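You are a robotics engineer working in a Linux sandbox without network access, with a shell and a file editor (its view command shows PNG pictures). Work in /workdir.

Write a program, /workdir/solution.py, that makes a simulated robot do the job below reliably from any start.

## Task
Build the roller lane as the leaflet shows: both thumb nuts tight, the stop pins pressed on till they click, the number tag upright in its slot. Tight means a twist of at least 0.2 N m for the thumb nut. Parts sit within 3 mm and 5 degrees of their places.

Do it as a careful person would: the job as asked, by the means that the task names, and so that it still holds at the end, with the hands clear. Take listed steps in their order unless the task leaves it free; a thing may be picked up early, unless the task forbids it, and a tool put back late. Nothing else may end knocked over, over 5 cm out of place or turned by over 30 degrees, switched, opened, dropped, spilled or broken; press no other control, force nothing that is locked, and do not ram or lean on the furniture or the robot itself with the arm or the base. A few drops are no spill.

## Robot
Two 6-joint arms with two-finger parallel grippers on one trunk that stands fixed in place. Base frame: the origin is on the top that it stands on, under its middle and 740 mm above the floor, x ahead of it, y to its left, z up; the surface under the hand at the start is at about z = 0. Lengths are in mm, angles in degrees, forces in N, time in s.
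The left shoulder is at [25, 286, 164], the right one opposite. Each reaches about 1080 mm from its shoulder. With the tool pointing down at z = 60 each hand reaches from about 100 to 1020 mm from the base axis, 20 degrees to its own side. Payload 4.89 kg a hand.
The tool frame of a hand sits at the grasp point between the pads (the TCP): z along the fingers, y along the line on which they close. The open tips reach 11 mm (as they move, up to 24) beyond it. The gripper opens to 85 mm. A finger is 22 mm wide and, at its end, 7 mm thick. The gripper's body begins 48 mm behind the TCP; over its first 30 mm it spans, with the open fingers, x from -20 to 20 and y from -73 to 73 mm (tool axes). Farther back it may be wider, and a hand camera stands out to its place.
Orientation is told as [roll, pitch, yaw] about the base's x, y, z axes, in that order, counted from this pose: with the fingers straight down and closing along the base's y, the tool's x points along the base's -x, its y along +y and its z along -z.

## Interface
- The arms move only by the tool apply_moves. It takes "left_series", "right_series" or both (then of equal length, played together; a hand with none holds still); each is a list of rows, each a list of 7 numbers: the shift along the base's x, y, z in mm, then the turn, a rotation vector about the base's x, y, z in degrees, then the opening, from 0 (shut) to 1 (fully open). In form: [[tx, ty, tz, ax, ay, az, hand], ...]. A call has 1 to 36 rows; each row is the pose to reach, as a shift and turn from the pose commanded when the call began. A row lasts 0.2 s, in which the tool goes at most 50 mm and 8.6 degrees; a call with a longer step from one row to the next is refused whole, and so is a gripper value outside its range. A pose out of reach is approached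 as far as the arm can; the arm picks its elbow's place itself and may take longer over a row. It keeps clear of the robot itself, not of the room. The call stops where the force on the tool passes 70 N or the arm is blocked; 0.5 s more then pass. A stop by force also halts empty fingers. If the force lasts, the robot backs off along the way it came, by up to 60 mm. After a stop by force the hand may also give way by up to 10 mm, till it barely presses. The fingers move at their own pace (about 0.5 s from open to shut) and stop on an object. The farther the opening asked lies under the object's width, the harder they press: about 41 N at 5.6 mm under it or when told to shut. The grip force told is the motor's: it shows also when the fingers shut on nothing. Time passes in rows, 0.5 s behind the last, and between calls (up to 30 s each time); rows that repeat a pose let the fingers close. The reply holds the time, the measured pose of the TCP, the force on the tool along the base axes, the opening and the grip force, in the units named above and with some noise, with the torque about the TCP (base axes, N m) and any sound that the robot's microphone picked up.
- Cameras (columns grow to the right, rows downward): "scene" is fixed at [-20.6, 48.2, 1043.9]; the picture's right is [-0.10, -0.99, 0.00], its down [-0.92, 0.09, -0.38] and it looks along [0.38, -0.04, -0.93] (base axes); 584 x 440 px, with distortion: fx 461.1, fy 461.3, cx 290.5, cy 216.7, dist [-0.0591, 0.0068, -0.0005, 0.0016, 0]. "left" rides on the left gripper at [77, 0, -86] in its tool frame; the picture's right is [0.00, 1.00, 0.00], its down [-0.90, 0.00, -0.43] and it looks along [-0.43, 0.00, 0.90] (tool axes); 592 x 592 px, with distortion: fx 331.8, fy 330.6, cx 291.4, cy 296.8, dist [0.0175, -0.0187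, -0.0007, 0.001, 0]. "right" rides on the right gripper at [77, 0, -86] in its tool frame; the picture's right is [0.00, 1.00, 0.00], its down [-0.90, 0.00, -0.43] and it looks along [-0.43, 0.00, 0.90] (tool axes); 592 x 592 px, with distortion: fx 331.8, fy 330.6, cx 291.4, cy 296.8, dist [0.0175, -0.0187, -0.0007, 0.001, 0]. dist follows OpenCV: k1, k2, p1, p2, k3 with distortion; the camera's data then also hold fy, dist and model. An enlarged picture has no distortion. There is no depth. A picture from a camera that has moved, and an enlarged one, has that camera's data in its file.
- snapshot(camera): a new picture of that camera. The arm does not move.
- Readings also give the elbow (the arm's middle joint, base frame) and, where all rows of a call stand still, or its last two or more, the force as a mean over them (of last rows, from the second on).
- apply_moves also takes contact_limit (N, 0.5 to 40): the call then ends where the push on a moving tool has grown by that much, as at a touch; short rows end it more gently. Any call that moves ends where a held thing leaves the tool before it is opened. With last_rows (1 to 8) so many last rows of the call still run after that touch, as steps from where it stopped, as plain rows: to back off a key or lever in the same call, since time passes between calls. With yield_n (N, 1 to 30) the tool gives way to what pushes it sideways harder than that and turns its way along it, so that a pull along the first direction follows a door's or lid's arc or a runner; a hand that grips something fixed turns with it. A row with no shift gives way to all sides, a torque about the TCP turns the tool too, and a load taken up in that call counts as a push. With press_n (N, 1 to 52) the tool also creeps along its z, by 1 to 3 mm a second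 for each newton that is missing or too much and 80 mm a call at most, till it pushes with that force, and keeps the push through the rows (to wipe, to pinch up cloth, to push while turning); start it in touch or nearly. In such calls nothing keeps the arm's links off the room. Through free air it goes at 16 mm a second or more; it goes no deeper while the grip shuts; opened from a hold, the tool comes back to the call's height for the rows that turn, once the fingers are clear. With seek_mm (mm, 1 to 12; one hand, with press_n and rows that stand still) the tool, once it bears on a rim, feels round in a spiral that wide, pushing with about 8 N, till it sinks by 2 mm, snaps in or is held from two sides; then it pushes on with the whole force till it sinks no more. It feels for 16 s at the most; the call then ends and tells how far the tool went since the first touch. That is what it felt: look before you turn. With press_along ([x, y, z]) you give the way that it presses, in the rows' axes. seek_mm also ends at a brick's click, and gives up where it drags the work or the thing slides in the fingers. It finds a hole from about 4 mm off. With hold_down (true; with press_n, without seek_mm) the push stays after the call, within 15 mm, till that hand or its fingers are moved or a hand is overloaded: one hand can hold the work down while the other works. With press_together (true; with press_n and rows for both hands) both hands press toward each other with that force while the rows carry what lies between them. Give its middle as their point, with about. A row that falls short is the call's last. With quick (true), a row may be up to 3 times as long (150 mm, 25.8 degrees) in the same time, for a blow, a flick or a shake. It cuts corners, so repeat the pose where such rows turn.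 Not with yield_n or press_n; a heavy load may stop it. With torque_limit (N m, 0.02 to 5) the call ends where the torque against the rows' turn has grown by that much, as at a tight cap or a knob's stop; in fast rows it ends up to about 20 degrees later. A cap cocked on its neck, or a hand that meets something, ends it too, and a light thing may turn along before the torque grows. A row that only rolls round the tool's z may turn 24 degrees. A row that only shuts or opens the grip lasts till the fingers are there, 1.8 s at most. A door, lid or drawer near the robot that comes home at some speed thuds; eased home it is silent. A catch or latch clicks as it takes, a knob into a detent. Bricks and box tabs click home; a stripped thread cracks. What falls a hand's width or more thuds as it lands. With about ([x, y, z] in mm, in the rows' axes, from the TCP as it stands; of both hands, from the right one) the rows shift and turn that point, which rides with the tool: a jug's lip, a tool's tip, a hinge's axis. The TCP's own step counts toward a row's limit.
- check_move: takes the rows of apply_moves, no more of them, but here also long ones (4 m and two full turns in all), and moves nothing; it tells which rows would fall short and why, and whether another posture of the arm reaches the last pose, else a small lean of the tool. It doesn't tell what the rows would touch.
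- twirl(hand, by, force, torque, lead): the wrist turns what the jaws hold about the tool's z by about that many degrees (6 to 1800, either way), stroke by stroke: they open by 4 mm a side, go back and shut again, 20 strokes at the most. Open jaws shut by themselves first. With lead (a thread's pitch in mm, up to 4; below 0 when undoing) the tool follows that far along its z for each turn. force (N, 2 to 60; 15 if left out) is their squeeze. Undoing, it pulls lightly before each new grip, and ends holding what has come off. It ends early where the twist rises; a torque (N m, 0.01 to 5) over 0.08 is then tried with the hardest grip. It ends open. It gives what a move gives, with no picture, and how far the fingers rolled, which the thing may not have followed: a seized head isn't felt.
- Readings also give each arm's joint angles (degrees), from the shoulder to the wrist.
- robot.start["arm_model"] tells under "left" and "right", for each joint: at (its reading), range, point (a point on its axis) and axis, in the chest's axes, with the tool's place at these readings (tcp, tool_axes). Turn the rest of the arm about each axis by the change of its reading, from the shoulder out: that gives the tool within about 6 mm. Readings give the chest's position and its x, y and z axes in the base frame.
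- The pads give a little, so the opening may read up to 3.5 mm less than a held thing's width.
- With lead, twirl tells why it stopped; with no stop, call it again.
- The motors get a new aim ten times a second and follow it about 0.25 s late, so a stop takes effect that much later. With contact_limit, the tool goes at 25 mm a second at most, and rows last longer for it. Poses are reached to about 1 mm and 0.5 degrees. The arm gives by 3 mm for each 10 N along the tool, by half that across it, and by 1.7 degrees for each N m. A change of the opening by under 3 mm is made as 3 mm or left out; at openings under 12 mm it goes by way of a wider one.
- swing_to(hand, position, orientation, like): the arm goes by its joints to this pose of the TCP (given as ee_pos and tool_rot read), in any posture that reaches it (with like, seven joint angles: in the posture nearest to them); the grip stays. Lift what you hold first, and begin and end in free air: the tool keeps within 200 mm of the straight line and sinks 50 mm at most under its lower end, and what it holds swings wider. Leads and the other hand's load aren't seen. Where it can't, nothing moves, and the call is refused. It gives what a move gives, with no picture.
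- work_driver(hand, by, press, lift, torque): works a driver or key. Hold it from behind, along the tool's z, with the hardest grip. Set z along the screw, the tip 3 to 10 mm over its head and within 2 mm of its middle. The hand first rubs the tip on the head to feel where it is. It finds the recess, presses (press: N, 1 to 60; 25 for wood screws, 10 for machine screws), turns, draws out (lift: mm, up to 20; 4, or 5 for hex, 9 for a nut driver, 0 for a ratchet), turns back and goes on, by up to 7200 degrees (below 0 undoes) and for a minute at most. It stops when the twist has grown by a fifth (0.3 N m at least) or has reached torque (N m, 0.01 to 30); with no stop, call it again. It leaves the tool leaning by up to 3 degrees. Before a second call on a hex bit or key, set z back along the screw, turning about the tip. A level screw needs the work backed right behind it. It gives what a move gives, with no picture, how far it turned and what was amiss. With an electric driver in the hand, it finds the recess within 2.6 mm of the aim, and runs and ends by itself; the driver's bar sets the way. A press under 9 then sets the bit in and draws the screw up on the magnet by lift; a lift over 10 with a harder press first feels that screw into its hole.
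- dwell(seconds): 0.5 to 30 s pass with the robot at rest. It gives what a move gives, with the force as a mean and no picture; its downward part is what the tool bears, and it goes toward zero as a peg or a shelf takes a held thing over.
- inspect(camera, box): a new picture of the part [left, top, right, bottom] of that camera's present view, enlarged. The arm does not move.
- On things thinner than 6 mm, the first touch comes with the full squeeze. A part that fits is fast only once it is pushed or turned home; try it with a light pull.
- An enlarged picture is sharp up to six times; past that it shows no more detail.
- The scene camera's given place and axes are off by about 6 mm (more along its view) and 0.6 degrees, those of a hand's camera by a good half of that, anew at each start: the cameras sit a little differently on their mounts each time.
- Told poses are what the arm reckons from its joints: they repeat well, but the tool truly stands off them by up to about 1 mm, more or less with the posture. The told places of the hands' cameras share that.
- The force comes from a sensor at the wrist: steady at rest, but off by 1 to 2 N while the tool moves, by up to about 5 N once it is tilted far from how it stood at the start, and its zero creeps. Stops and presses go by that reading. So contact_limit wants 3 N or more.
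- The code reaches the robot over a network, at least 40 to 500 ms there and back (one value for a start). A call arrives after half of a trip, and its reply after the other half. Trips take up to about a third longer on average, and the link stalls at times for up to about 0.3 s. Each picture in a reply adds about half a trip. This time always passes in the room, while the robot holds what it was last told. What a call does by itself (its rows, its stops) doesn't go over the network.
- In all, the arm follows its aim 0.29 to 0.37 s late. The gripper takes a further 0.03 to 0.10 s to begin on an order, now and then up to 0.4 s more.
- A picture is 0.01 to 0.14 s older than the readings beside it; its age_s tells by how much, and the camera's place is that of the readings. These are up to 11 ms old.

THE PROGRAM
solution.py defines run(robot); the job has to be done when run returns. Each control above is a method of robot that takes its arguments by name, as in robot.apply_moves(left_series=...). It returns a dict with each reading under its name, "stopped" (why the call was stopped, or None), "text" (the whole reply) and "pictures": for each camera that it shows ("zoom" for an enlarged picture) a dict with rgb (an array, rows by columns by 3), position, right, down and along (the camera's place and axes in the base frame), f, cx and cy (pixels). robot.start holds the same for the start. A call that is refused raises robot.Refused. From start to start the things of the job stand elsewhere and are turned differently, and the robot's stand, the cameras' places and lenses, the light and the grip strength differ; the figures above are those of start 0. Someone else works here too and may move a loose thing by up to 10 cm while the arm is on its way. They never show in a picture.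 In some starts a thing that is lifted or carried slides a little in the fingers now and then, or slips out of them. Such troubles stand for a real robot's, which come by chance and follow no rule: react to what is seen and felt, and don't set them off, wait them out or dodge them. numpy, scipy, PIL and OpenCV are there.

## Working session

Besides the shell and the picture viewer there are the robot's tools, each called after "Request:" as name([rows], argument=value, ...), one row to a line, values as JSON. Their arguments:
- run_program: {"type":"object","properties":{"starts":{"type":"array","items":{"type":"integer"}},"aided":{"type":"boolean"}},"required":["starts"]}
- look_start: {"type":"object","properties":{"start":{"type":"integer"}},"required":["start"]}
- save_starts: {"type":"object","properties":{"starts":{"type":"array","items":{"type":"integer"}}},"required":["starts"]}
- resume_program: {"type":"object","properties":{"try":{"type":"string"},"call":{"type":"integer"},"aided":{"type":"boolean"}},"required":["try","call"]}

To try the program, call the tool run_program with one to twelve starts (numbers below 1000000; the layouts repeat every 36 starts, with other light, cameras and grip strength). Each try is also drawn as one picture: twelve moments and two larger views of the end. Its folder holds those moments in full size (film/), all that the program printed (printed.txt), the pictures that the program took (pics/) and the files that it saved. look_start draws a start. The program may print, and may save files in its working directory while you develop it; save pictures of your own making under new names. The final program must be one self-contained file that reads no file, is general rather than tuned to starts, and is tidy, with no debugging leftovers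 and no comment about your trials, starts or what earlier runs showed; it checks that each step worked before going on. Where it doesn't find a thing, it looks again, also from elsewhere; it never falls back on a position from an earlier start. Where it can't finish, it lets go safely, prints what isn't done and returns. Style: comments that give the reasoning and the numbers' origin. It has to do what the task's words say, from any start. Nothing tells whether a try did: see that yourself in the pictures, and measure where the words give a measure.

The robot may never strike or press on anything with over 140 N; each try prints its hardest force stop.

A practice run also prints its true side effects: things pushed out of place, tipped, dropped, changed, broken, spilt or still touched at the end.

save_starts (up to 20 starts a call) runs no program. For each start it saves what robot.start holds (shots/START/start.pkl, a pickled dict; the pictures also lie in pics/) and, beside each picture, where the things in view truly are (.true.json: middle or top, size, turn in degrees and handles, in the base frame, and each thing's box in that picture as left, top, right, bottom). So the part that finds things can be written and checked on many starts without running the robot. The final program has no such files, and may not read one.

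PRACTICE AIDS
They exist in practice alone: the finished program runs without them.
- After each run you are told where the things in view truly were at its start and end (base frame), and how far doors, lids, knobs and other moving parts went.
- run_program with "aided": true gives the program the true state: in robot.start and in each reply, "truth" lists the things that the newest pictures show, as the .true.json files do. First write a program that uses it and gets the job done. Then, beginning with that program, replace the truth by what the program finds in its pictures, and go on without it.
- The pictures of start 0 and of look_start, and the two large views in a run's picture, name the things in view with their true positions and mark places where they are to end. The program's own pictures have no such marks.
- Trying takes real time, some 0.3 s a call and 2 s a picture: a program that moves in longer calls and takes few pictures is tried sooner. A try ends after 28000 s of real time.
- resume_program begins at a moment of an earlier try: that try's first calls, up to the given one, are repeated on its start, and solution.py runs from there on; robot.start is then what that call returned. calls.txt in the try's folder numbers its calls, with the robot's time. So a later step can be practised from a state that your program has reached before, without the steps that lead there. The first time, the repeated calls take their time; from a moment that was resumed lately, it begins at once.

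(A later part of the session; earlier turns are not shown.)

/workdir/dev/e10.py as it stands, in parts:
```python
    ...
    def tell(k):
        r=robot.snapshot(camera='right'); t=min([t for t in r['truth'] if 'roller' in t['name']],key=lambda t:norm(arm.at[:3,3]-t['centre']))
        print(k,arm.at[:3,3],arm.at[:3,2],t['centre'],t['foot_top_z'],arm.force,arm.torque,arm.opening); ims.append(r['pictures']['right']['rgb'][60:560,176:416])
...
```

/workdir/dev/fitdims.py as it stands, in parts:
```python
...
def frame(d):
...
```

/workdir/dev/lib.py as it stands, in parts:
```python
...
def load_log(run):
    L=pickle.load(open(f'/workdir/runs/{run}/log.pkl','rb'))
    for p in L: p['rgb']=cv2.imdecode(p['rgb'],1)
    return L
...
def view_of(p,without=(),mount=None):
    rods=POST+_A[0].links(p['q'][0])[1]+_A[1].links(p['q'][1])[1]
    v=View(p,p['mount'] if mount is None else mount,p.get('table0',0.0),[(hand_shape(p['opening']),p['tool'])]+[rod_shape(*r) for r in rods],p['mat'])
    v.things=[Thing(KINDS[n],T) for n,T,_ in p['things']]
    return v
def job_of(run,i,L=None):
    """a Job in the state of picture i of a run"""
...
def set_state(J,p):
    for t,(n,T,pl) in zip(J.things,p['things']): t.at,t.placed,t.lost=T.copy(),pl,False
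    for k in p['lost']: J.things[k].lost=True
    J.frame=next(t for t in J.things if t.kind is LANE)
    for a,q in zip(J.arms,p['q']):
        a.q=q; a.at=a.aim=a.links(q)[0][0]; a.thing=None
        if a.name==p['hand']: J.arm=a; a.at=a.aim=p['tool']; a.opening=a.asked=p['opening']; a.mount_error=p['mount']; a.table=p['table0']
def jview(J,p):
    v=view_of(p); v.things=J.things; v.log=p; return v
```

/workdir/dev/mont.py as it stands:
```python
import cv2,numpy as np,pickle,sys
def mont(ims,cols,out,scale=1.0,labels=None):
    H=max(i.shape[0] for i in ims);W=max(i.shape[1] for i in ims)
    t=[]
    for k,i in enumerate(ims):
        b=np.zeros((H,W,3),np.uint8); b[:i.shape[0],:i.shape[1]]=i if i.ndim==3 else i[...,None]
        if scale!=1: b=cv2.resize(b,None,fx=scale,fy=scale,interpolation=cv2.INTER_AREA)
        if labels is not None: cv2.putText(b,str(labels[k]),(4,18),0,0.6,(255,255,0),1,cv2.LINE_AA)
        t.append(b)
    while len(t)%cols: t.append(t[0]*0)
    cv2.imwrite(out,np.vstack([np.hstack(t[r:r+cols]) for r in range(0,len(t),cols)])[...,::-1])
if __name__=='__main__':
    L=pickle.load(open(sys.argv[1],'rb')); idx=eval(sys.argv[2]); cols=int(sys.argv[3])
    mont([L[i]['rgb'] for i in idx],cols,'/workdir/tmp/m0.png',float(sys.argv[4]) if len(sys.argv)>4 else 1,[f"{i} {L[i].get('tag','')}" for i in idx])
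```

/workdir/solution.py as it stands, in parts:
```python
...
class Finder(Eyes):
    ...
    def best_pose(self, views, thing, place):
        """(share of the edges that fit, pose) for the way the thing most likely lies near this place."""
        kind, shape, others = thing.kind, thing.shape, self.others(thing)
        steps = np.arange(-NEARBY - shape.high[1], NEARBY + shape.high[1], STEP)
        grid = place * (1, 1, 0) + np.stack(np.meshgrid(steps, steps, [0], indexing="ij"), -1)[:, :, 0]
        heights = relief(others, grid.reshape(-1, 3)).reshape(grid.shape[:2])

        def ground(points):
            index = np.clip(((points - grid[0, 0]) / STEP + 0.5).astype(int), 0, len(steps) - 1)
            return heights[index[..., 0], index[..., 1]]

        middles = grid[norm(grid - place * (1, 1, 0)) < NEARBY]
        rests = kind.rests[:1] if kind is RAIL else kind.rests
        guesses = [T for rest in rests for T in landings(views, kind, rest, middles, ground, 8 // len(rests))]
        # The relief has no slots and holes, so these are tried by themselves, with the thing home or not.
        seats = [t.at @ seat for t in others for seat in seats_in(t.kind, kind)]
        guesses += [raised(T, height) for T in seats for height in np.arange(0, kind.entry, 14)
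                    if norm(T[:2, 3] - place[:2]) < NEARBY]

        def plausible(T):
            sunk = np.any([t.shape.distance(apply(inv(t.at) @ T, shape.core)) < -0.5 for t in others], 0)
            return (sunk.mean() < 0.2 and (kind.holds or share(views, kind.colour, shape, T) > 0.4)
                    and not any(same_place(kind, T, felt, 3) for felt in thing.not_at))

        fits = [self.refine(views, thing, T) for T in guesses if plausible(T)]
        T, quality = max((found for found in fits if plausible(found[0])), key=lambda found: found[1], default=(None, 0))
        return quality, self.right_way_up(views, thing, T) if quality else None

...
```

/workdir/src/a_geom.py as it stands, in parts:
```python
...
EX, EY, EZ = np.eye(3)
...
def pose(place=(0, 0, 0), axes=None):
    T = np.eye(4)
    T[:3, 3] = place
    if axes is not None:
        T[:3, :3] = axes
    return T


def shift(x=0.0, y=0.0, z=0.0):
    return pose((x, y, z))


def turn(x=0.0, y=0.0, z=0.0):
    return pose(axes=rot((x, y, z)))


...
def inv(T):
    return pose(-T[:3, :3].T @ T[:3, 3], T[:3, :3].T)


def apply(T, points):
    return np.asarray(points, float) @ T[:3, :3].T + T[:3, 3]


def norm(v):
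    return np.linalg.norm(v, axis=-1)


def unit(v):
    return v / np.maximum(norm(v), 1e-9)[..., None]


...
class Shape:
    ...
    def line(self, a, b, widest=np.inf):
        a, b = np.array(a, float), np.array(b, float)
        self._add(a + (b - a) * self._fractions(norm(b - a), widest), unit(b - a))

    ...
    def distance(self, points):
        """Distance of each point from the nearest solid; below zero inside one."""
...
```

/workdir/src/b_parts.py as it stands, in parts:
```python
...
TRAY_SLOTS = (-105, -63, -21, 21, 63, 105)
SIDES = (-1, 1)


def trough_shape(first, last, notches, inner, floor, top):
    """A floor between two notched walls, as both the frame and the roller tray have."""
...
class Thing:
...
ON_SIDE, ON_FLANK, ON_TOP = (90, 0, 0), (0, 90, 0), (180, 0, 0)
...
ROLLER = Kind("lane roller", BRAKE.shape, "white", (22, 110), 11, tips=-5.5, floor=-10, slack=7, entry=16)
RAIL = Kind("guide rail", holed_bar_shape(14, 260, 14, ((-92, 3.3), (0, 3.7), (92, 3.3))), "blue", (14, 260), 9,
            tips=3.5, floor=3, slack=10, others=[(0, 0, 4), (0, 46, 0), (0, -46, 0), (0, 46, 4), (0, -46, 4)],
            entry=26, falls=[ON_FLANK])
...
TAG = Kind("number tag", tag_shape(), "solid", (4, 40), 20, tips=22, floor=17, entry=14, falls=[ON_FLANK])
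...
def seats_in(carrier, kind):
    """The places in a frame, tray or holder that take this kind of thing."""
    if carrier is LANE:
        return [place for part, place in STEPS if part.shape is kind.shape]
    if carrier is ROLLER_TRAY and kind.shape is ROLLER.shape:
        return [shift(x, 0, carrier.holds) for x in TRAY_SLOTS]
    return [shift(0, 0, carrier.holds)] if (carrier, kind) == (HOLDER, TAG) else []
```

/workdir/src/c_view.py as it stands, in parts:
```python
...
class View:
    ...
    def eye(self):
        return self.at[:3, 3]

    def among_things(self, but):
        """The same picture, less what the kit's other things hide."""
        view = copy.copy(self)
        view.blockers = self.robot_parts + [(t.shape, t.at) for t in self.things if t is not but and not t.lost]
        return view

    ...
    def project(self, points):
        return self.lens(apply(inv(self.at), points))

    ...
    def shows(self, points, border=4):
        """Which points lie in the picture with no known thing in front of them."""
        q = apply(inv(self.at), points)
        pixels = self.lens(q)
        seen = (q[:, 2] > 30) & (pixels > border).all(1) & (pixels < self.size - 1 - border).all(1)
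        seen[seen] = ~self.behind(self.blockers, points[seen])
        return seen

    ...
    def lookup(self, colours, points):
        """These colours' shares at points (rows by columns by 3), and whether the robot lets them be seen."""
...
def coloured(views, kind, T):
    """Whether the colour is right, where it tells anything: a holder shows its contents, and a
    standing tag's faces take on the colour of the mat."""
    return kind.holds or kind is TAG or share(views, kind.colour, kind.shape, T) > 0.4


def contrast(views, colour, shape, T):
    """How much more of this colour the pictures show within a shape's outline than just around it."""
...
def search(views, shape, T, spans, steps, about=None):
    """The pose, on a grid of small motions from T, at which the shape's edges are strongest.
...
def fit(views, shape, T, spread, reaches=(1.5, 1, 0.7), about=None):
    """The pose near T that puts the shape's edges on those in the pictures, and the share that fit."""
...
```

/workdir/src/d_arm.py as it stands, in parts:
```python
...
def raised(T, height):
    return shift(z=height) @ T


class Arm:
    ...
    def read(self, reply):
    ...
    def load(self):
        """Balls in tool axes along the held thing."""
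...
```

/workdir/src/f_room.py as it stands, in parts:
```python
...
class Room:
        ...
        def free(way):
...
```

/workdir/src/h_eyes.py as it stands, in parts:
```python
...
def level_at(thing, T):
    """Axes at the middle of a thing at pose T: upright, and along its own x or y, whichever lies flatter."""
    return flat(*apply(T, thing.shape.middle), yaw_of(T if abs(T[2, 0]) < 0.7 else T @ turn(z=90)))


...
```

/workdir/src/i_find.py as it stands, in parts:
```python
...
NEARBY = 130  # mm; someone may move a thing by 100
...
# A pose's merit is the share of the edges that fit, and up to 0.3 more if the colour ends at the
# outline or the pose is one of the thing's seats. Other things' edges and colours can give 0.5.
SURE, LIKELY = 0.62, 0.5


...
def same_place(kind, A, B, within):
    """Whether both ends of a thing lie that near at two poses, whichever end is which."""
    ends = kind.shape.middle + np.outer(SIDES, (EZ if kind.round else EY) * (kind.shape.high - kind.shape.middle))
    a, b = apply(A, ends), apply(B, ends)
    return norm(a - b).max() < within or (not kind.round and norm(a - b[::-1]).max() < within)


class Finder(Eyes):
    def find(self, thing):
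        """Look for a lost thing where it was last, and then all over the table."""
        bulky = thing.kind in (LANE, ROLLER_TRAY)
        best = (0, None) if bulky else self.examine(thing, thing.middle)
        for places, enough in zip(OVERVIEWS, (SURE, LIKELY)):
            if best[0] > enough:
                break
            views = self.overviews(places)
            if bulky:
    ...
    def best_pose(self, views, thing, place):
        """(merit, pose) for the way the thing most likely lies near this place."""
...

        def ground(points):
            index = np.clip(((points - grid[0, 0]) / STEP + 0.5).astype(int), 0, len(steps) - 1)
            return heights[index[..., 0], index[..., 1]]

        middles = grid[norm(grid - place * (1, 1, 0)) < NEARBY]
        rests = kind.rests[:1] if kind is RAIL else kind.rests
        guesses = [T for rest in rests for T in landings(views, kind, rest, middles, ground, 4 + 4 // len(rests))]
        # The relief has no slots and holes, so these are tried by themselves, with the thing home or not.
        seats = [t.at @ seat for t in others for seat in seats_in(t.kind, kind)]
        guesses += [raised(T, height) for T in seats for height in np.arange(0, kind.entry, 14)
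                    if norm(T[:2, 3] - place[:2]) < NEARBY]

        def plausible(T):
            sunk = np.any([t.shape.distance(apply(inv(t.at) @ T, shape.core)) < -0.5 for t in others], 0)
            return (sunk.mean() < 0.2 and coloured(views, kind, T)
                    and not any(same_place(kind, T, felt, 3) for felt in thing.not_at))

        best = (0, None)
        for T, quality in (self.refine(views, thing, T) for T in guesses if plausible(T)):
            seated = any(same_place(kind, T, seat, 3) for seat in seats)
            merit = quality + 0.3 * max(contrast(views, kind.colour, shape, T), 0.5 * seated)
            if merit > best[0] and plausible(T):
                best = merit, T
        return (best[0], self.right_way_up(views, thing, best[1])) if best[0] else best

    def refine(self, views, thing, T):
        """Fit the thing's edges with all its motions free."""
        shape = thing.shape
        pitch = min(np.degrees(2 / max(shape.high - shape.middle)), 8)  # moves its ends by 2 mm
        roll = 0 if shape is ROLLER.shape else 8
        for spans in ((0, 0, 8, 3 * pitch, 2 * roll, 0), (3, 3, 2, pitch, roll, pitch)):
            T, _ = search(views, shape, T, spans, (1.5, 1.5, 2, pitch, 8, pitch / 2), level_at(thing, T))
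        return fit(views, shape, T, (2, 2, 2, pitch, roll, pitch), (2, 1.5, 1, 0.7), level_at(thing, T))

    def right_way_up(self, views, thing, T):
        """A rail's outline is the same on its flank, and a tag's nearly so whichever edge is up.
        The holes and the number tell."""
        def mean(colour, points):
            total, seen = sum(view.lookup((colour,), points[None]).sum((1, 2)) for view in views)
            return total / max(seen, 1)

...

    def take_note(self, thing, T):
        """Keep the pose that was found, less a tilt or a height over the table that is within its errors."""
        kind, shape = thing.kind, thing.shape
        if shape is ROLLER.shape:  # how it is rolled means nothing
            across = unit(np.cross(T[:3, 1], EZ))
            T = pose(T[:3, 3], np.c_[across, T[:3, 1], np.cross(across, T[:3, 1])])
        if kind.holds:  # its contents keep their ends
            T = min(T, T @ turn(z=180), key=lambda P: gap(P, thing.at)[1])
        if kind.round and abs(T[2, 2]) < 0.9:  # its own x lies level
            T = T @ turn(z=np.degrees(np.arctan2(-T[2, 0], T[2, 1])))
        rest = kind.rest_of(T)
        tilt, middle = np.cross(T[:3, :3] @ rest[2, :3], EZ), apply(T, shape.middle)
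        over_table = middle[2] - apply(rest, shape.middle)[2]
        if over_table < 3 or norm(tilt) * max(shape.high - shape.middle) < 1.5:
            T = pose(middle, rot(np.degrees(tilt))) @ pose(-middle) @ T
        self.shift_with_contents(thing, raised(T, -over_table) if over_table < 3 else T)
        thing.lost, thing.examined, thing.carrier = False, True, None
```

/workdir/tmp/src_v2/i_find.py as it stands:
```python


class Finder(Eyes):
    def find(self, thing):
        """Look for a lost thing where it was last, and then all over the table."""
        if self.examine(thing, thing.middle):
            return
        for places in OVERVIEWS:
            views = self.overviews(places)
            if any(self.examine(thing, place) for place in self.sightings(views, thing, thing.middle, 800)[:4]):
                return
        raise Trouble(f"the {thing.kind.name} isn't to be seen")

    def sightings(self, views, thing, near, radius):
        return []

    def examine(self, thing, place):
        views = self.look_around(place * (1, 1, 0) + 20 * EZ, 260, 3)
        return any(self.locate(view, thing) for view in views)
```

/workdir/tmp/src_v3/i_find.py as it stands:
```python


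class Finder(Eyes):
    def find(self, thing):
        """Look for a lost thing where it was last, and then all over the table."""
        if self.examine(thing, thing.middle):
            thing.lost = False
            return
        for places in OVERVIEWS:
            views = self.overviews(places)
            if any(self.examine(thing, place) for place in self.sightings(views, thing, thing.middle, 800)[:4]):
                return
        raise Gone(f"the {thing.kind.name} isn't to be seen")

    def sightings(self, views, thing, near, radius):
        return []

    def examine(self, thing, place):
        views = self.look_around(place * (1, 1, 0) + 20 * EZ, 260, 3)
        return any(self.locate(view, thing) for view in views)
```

View /workdir/tmp/m0.png

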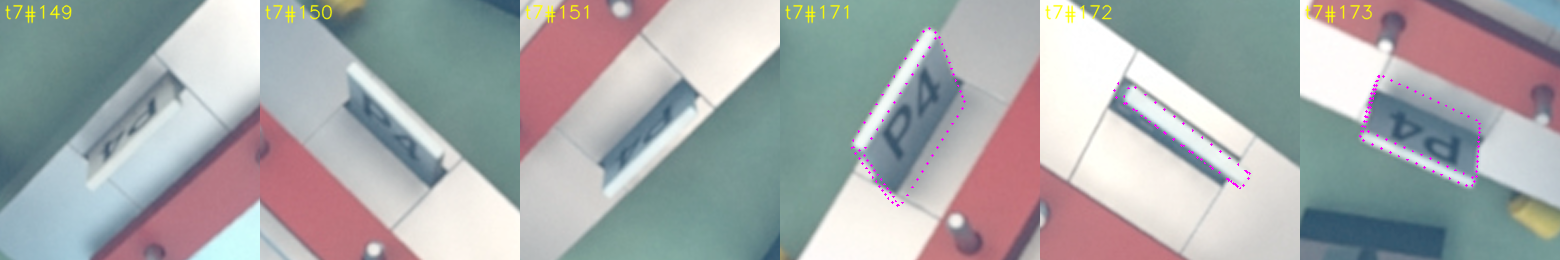

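```bash
cd /workdir && cat > dev/t27.py <<'E'
# direct fits at seats: occupied vs empty
exec(open('/workdir/dev/lib.py').read())
res={}
for f in sorted(glob.glob('/workdir/runs/02[79]*/log.pkl')):
    run=f.split('/')[-2]; L=load_log(run); J=None
    for p in L:
        if 'exam' not in p: continue
        e=p['exam']; J=J or job_of(run,p['i'],L); set_state(J,p)
        P=L[p['i']-e['n']+1:p['i']+1]
        for k in (TAG,ROLLER):
            for c in J.things:
                for s in seats_in(c.kind,k):
                    S=c.at@s
                    if norm(S[:2,3]-e['place'][:2])>NEARBY or c.lost: continue
                    m=apply(S,k.shape.middle)
                    occ=[t for x in P for t in (x['truth'] or []) if norm(m-t['centre'])<8]
                    if occ and occ[0]['name']!=k.name: continue
                    th=min([t for t in J.things if t.kind.shape is k.shape],key=lambda t:norm(t.middle-m))
                    if not occ: th=Thing(k,S)
                    if not occ and any(norm(t.middle-m)<8 and not t.lost for t in J.things): continue
                    V=[jview(J,x).among_things(but=th) for x in P]
                    A=level_at(th,S)
                    T,_=search(V,k.shape,S,(2,2,1,0,0,2),(1,1,1,1,1,2),A)
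                    T,q=fit(V,k.shape,T,(1.5,1.5,1,1,3*(k is TAG),2),(1.5,1,.7),A)
                    res.setdefault((k.name,c.kind.name,bool(occ)),[]).append((round(q,2),round(float(contrast(V,k.colour,k.shape,T)),2),bool(coloured(V,k,T))))
for k,v in sorted(res.items()):
    v=sorted(x for x in v if x[2]); print(k,len(v),[x[0] for x in (v[:8] if k[2] else v[-8:])])
E
time python3 dev/t27.py
```

```text
('lane roller', 'frame', False) 57 [0.14, 0.15, 0.15, 0.15, 0.17, 0.17, 0.18, 0.36]
('lane roller', 'frame', True) 7 [0.6, 0.6, 0.6, 0.63, 0.64, 0.66, 0.71]
('lane roller', 'roller tray', False) 3 [0.11, 0.13, 0.25]
('lane roller', 'roller tray', True) 47 [0.66, 0.67, 0.67, 0.68, 0.68, 0.68, 0.69, 0.69]
('number tag', 'frame', False) 15 [0.29, 0.29, 0.31, 0.32, 0.34, 0.37, 0.41, 0.43]
('number tag', 'frame', True) 5 [0.48, 0.69, 0.73, 0.78, 0.8]
('number tag', 'tag holder', False) 11 [0.19, 0.21, 0.22, 0.23, 0.26, 0.31, 0.37, 0.4]
('number tag', 'tag holder', True) 8 [0.6, 0.66, 0.75, 0.75, 0.76, 0.82, 0.87, 0.91]
real	0m32.231s
user	0m31.528s
sys	0m0.753s
```

```bash
cd /workdir && cat > dev/t28.py <<'E'
# rectified faces of the best true and false tags
exec(open('/workdir/dev/lib.py').read())
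rows=[]
for f in sorted(glob.glob('/workdir/runs/02[79]*/log.pkl')):
    run=f.split('/')[-2]; L=load_log(run); J=None
    for p in L:
        if 'exam' not in p: continue
        e=p['exam']; J=J or job_of(run,p['i'],L); set_state(J,p)
        for t,c in zip(J.things,e['carriers']): t.carrier=None if c is None else J.things[c]
        P=L[p['i']-e['n']+1:p['i']+1]; th=J.things[e['thing']]
        if th.kind is not TAG:
            if p['i']%3: continue
            th=Thing(TAG,np.eye(4))
        V=[jview(J,x).among_things(but=th) for x in P]
        q,T=J.best_pose(V,th,e['place'])
        if not q: continue
        m=apply(T,TAG.shape.middle); true=any(t['name']==TAG.name and norm(m-t['centre'])<5 for x in P for t in x['truth'] or [])
        rows.append((run,p['i'],q,true,T,e['thing'] if th in J.things else None))
pickle.dump(rows,open('/workdir/tmp/tags.pkl','wb'))
print([(r[0][-2:],r[1],round(r[2],2)) for r in rows if r[3]]); print([(r[0][-2:],r[1],round(r[2],2)) for r in rows if not r[3]])
E
time python3 dev/t28.py
```

```text
[('17', 86, 1.09), ('17', 90, 1.12), ('17', 98, 0.95), ('19', 85, 0.57), ('19', 90, 1.07), ('19', 96, 0.83), ('t1', 104, 1.05), ('t4', 108, 1.06), ('t4', 112, 0.99), ('t4', 116, 1.06), ('t4', 122, 0.93), ('t7', 140, 0.84), ('t7', 144, 1.03), ('t7', 173, 0.89)]
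[('17', 15, 0.61), ('17', 54, 0.44), ('17', 78, 0.35), ('19', 21, 0.67), ('19', 72, 0.56), ('t3', 15, 0.81), ('t3', 39, 0.63), ('t1', 15, 0.57), ('t1', 30, 0.47), ('t1', 39, 0.56), ('t1', 84, 0.45), ('t1', 96, 0.61), ('t4', 15, 0.53), ('t4', 36, 0.53), ('t4', 39, 0.41), ('t4', 42, 0.46), ('t4', 45, 0.45), ('t4', 48, 0.5), ('t4', 72, 0.54), ('t4', 75, 0.53), ('t4', 78, 0.49), ('t4', 81, 0.46), ('t4', 84, 0.53), ('t7', 15, 0.52), ('t7', 30, 0.43), ('t7', 69, 0.42), ('t7', 108, 0.57), ('t7', 120, 0.55), ('t7', 132, 0.53), ('t7', 151, 0.43), ('t7', 161, 0.71), ('t7', 164, 0.72), ('t7', 167, 0.38), ('t7', 170, 0.39)]
real	4m50.285s
user	5m1.431s
sys	0m3.671s
```

```bash
cd /workdir && cat > dev/t29.py <<'E'
exec(open('/workdir/dev/lib.py').read())
rows=pickle.load(open('/workdir/tmp/tags.pkl','rb')); ims=[]; lab=[]; cur=None; out={True:[],False:[]}
rows.append(('029_start7',151,0,True,None,17))
def ink(views,T):
    face=np.stack(np.meshgrid([0],np.arange(-17,17.1),np.arange(3,33.1),indexing='ij'),-1).reshape(-1,3); res=[]
    for v in views:
        side=apply(inv(T)@v.at,(0,0,0))-TAG.shape.middle
        pts=apply(T,face+2*np.sign(side[0])*EX); seen=v.shows(pts)
        if abs(unit(side)[0])<0.2 or seen.sum()<200: continue
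        g=v.lookup(('light',),pts[None])[0,0]; im=np.where(seen,g,np.nan).reshape(35,31)
        res.append((im,np.nanmedian(im)))
    return res
for run,i,q,true,T,k in sorted(rows,key=lambda r:r[0]):
    if not true and q<.56: continue
    if cur!=run: L=load_log(run); J=job_of(run,i,L); cur=run
    p=L[i]; e=p['exam']; set_state(J,p); th=next(t for t in J.things if t.kind is TAG) if k is not None else Thing(TAG,np.eye(4))
    if T is None: T=J.frame.at@shift(-194,0,16)
    V=[jview(J,x).among_things(but=th) for x in L[i-e['n']+1:i+1]]
    r=ink(V,T); tile=np.zeros((3*31,35))
    for j,(im,m) in enumerate(r): tile[31*j:31*j+31]=np.nan_to_num(np.clip(170+250*(im-m),0,255)).T[::-1]
    ims.append(cv2.cvtColor(cv2.resize(tile.astype(np.uint8),None,fx=2.5,fy=2.5),cv2.COLOR_GRAY2RGB)); lab.append(('T' if true else 'F')+str(i))
mont(ims,15,'/workdir/tmp/m0.png',1,lab)
E
time python3 dev/t29.py
```

```text
real	0m12.685s
user	0m12.341s
sys	0m0.479s
```

View /workdir/tmp/m0.png

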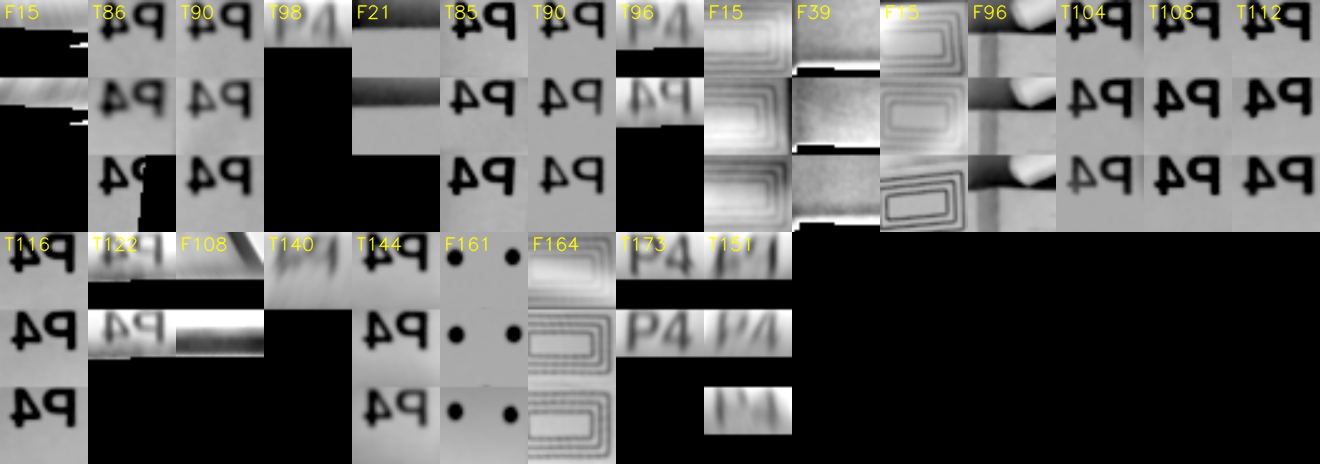

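```bash
cd /workdir && cat > dev/t30.py <<'E'
exec(open('/workdir/dev/lib.py').read())
rows=pickle.load(open('/workdir/tmp/tags.pkl','rb')); acc=[]; cur=None
for run,i,q,true,T,k in sorted(rows,key=lambda r:r[0]):
    if not true or q<1: continue
    if cur!=run: L=load_log(run); cur=run
    e=L[i]['exam']
    for x in L[i-e['n']+1:i+1]:
        v=view_of(x); s=np.sign(apply(inv(T),v.eye)[0])
        z,u=np.meshgrid(np.arange(38,13.9,-.25),np.arange(-22,22.1,.25),indexing='ij')
        pts=apply(T,np.stack([2*s+0*u,s*u,z],-1)); px=v.project(pts).astype(np.float32)
        g=cv2.remap(x['rgb'],px,None,cv2.INTER_CUBIC)[...,1].astype(float); acc.append(g/np.median(g))
m=np.clip(np.median(acc,0)*220,0,255).astype(np.uint8); im=cv2.cvtColor(cv2.resize(m,None,fx=4,fy=4,interpolation=cv2.INTER_CUBIC),cv2.COLOR_GRAY2BGR)
for u in range(-20,21,5): cv2.line(im,((u+22)*16+2,0),((u+22)*16+2,400),(0,0,255),1); cv2.putText(im,str(u),((u+22)*16+4,380),0,.4,(255,0,0))
for z in range(15,38,5): cv2.line(im,(0,(38-z)*16+2),(720,(38-z)*16+2),(0,0,255),1); cv2.putText(im,str(z),(2,(38-z)*16),0,.4,(255,0,0))
cv2.imwrite('/workdir/tmp/m0.png',im); print(len(acc))
E
python3 dev/t30.py
```

```text
21
```

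View /workdir/tmp/m0.png

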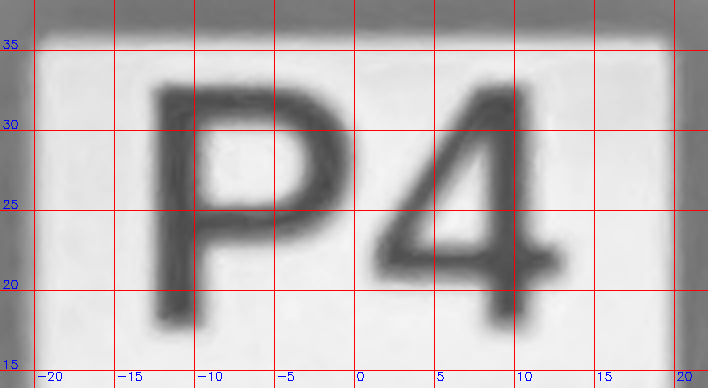

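```bash
cd /workdir && python3 - <<'E'
import re
p='src/i_find.py'; s=open(p).read()
s=s.replace('''class Finder(Eyes):
''','''def legibility(views, T):
    """How well the best view shows the number on a tag at this pose, as a correlation."""
    ink = np.zeros((18, 31), np.float32)
    cv2.polylines(ink, [np.int32(np.array(stroke) * (1, -1) + (15, 34)) for stroke in NUMBER], False, 1, 2)
    z, y = np.mgrid[36:14:-1, -17:18]  # 2 mm more all round
    best = 0
    for view in views:
        facing = unit(apply(inv(T), view.eye) - TAG.shape.middle)[0]
        face = apply(T, np.stack([2 + 0 * y, y, z], -1) * (np.sign(facing), np.sign(facing), 1))
        if abs(facing) > 0.15 and view.shows(face.reshape(-1, 3)).mean() > 0.8:
            # The slot shades the face from below, so each row counts from its own mean.
            seen, drawn = (image - image.mean(1, keepdims=True) for image in
                           (-view.lookup(("light",), face)[0], cv2.GaussianBlur(ink, (0, 0), 1)))
            best = max(best, cv2.matchTemplate(seen, drawn, cv2.TM_CCOEFF_NORMED).max())
    return best


class Finder(Eyes):
''')
open(p,'w').write(s)
p='src/b_parts.py'; s=open(p).read()
s=s.replace('''SIDES = (-1, 1)
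''','''SIDES = (-1, 1)
# The strokes of the "P4" on either face of the tag, in mm to the right of its middle and up from its foot.
NUMBER = [[(-11, 18), (-11, 32), (-4, 32), (-2, 28), (-4, 24), (-11, 24)], [(9, 18), (9, 32), (2, 22), (12, 22)]]
''')
open(p,'w').write(s)
E
cat > dev/t31.py <<'E'
exec(open('/workdir/dev/lib.py').read())
rows=pickle.load(open('/workdir/tmp/tags.pkl','rb')); cur=None; out={True:[],False:[],'empty':[],'wrong way':[]}
rows.append(('029_start7',151,0,True,None,17)); M=pose(TAG.shape.middle)
for run,i,q,true,T,k in sorted(rows,key=lambda r:r[0]):
    if cur!=run: L=load_log(run); J=job_of(run,i,L); cur=run
    p=L[i]; e=p['exam']; set_state(J,p); th=next(t for t in J.things if t.kind is TAG) if k is not None else Thing(TAG,np.eye(4))
    if T is None: T=J.frame.at@shift(-194,0,16)
    P=L[i-e['n']+1:i+1]; V=[jview(J,x).among_things(but=th) for x in P]
    ls=[round(float(legibility(V,T@M@turn(x=a)@inv(M))),2) for a in (0,90,180,270)]
    if true: out[True].append(ls[0]); out['wrong way'].append(max(ls[1:]))
    else: out[False].append(max(ls))
    for c in J.things:
        for s in seats_in(c.kind,TAG):
            S=c.at@s
            if not any(norm(apply(S,TAG.shape.middle)-t['centre'])<8 for x in P for t in x['truth'] or []): out['empty'].append(round(float(legibility(V,S)),2))
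for k,v in out.items(): print(k,sorted(x for x in v if x or k is True))
E
python3 dev/t31.py
```

```text
True [0.82, 0.82, 0.82, 0.83, 0.84, 0.84, 0.84, 0.84, 0.85, 0.86, 0.87, 0.87, 0.88, 0.89, 0.91]
False [0.02, 0.04, 0.05, 0.09, 0.1, 0.12, 0.13, 0.15, 0.16, 0.17, 0.18, 0.25, 0.27, 0.28, 0.29, 0.3, 0.3, 0.31, 0.32, 0.32, 0.33, 0.35, 0.36, 0.37, 0.44, 0.49, 0.49, 0.66]
empty [0.02, 0.02, 0.05, 0.05, 0.06, 0.07, 0.13, 0.13, 0.15, 0.16, 0.17, 0.18, 0.18, 0.19, 0.2, 0.21, 0.22, 0.22, 0.22, 0.22, 0.23, 0.26, 0.27, 0.28, 0.3, 0.31, 0.31, 0.32, 0.32]
wrong way [0.32, 0.32, 0.33, 0.33, 0.34, 0.35, 0.35, 0.36, 0.4, 0.44]
```

```bash
cd /workdir && python3 - <<'E'
p='src/i_find.py'; s=open(p).read()
a=s.index("        # The relief has no slots and holes"); b=s.index("    def take_note")
s=s[:a]+'''        # The relief has no slots and holes, so these are tried by themselves, with the thing home or not.
        seats = [t.at @ seat for t in others for seat in seats_in(t.kind, kind)]
        seats = [T for T in seats if norm(T[:2, 3] - place[:2]) < NEARBY]
        guesses += [raised(T, height) for T in seats for height in np.arange(0, kind.entry, 14)]

        def plausible(T):
            sunk = np.any([t.shape.distance(apply(inv(t.at) @ T, shape.core)) < -0.5 for t in others], 0)
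            return (sunk.mean() < 0.2 and coloured(views, kind, T)
                    and not any(same_place(kind, T, felt, 3) for felt in thing.not_at))

        def merit(T, quality):
            if kind is TAG:
                return quality + 1.5 * (legibility(views, T) - LEGIBLE)
            seated = any(same_place(kind, T, seat, 3) for seat in seats)
            return quality + 0.3 * max(contrast(views, kind.colour, shape, T), 0.5 * seated)

        fits = [self.refine(views, thing, self.right_way_up(views, thing, T)) for T in guesses if plausible(T)]
        fits += [fit(views, shape, T, (1.5, 1.5, 1, 1, 1, 1), about=level_at(thing, T)) for T in seats if plausible(T)]
        return max([(0, None)] + [(merit(T, quality), T) for T, quality in fits if plausible(T)],
                   key=lambda found: found[0])

    def refine(self, views, thing, T):
        """Fit the thing's edges with all its motions free."""
        shape = thing.shape
        pitch = min(np.degrees(2 / max(shape.high - shape.middle)), 8)  # moves its ends by 2 mm
        roll = 0 if shape is ROLLER.shape else 8
        for spans in ((0, 0, 8, 3 * pitch, 2 * roll, 0), (3, 3, 2, pitch, roll, pitch)):
            T, _ = search(views, shape, T, spans, (1.5, 1.5, 2, pitch, 8, pitch / 2), level_at(thing, T))
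        return fit(views, shape, T, (2, 2, 2, pitch, roll, pitch), (2, 1.5, 1, 0.7), level_at(thing, T))

'''+s[b:]
s=s.replace('''        fits = [self.refine(views, thing, self.right_way_up(views, thing, T)) for T in guesses if plausible(T)]
''','''        fits = [self.refine(views, thing, T) for T in guesses if plausible(T)]
        fits = [self.right_way_up(views, thing, *found) for found in fits]
''')
s=s.replace('''    def take_note''','''    def right_way_up(self, views, thing, T, quality):
        """A rail's outline is the same on its flank, and a tag's nearly so whichever edge is up.
        The holes and the number tell."""
        middle = pose(thing.shape.middle)
        if thing.kind is RAIL:
            holes = apply(T, [[(0, y, 14) for y in (-92, 0, 92)]])
            blue, seen = sum(view.lookup((RAIL.colour,), holes).sum((1, 2)) for view in views)
            if blue > 0.6 * max(seen, 1):
                return T @ middle @ turn(*ON_FLANK) @ inv(middle), quality
        if thing.kind is TAG and legibility(views, T) < LEGIBLE:
            turned = [T @ middle @ turn(x=angle) @ inv(middle) for angle in (90, 180, 270)]
            return self.refine(views, thing, max(turned, key=lambda P: legibility(views, P)))
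        return T, quality

    def take_note''')
s=s.replace('''# outline or the pose is one of the thing's seats. Other things' edges and colours can give 0.5.
SURE, LIKELY = 0.62, 0.5
''','''# outline or the pose is one of the thing's seats. Other things' edges and colours can give 0.65.
SURE, LIKELY = 0.72, 0.55
LEGIBLE = 0.55  # the tag's number correlates by 0.8 with its strokes, other patterns by 0.3
''')
open(p,'w').write(s)
E
(python3 dev/t25.py "029*" "['number tag']" > tmp/a.txt &
python3 dev/t25.py "027*" "['number tag']" > tmp/b.txt; wait); cat tmp/b.txt tmp/a.txt | sed 's/_start/_/; s/\[[-0-9. ]*\] up/up/; s/number //; s/  */ /g' | awk '{print}' | cut -c5-120
```

```text
Still running in the background as job /tmp/bash_jobs.1000/f5eeef10383b (pid 6900).
```

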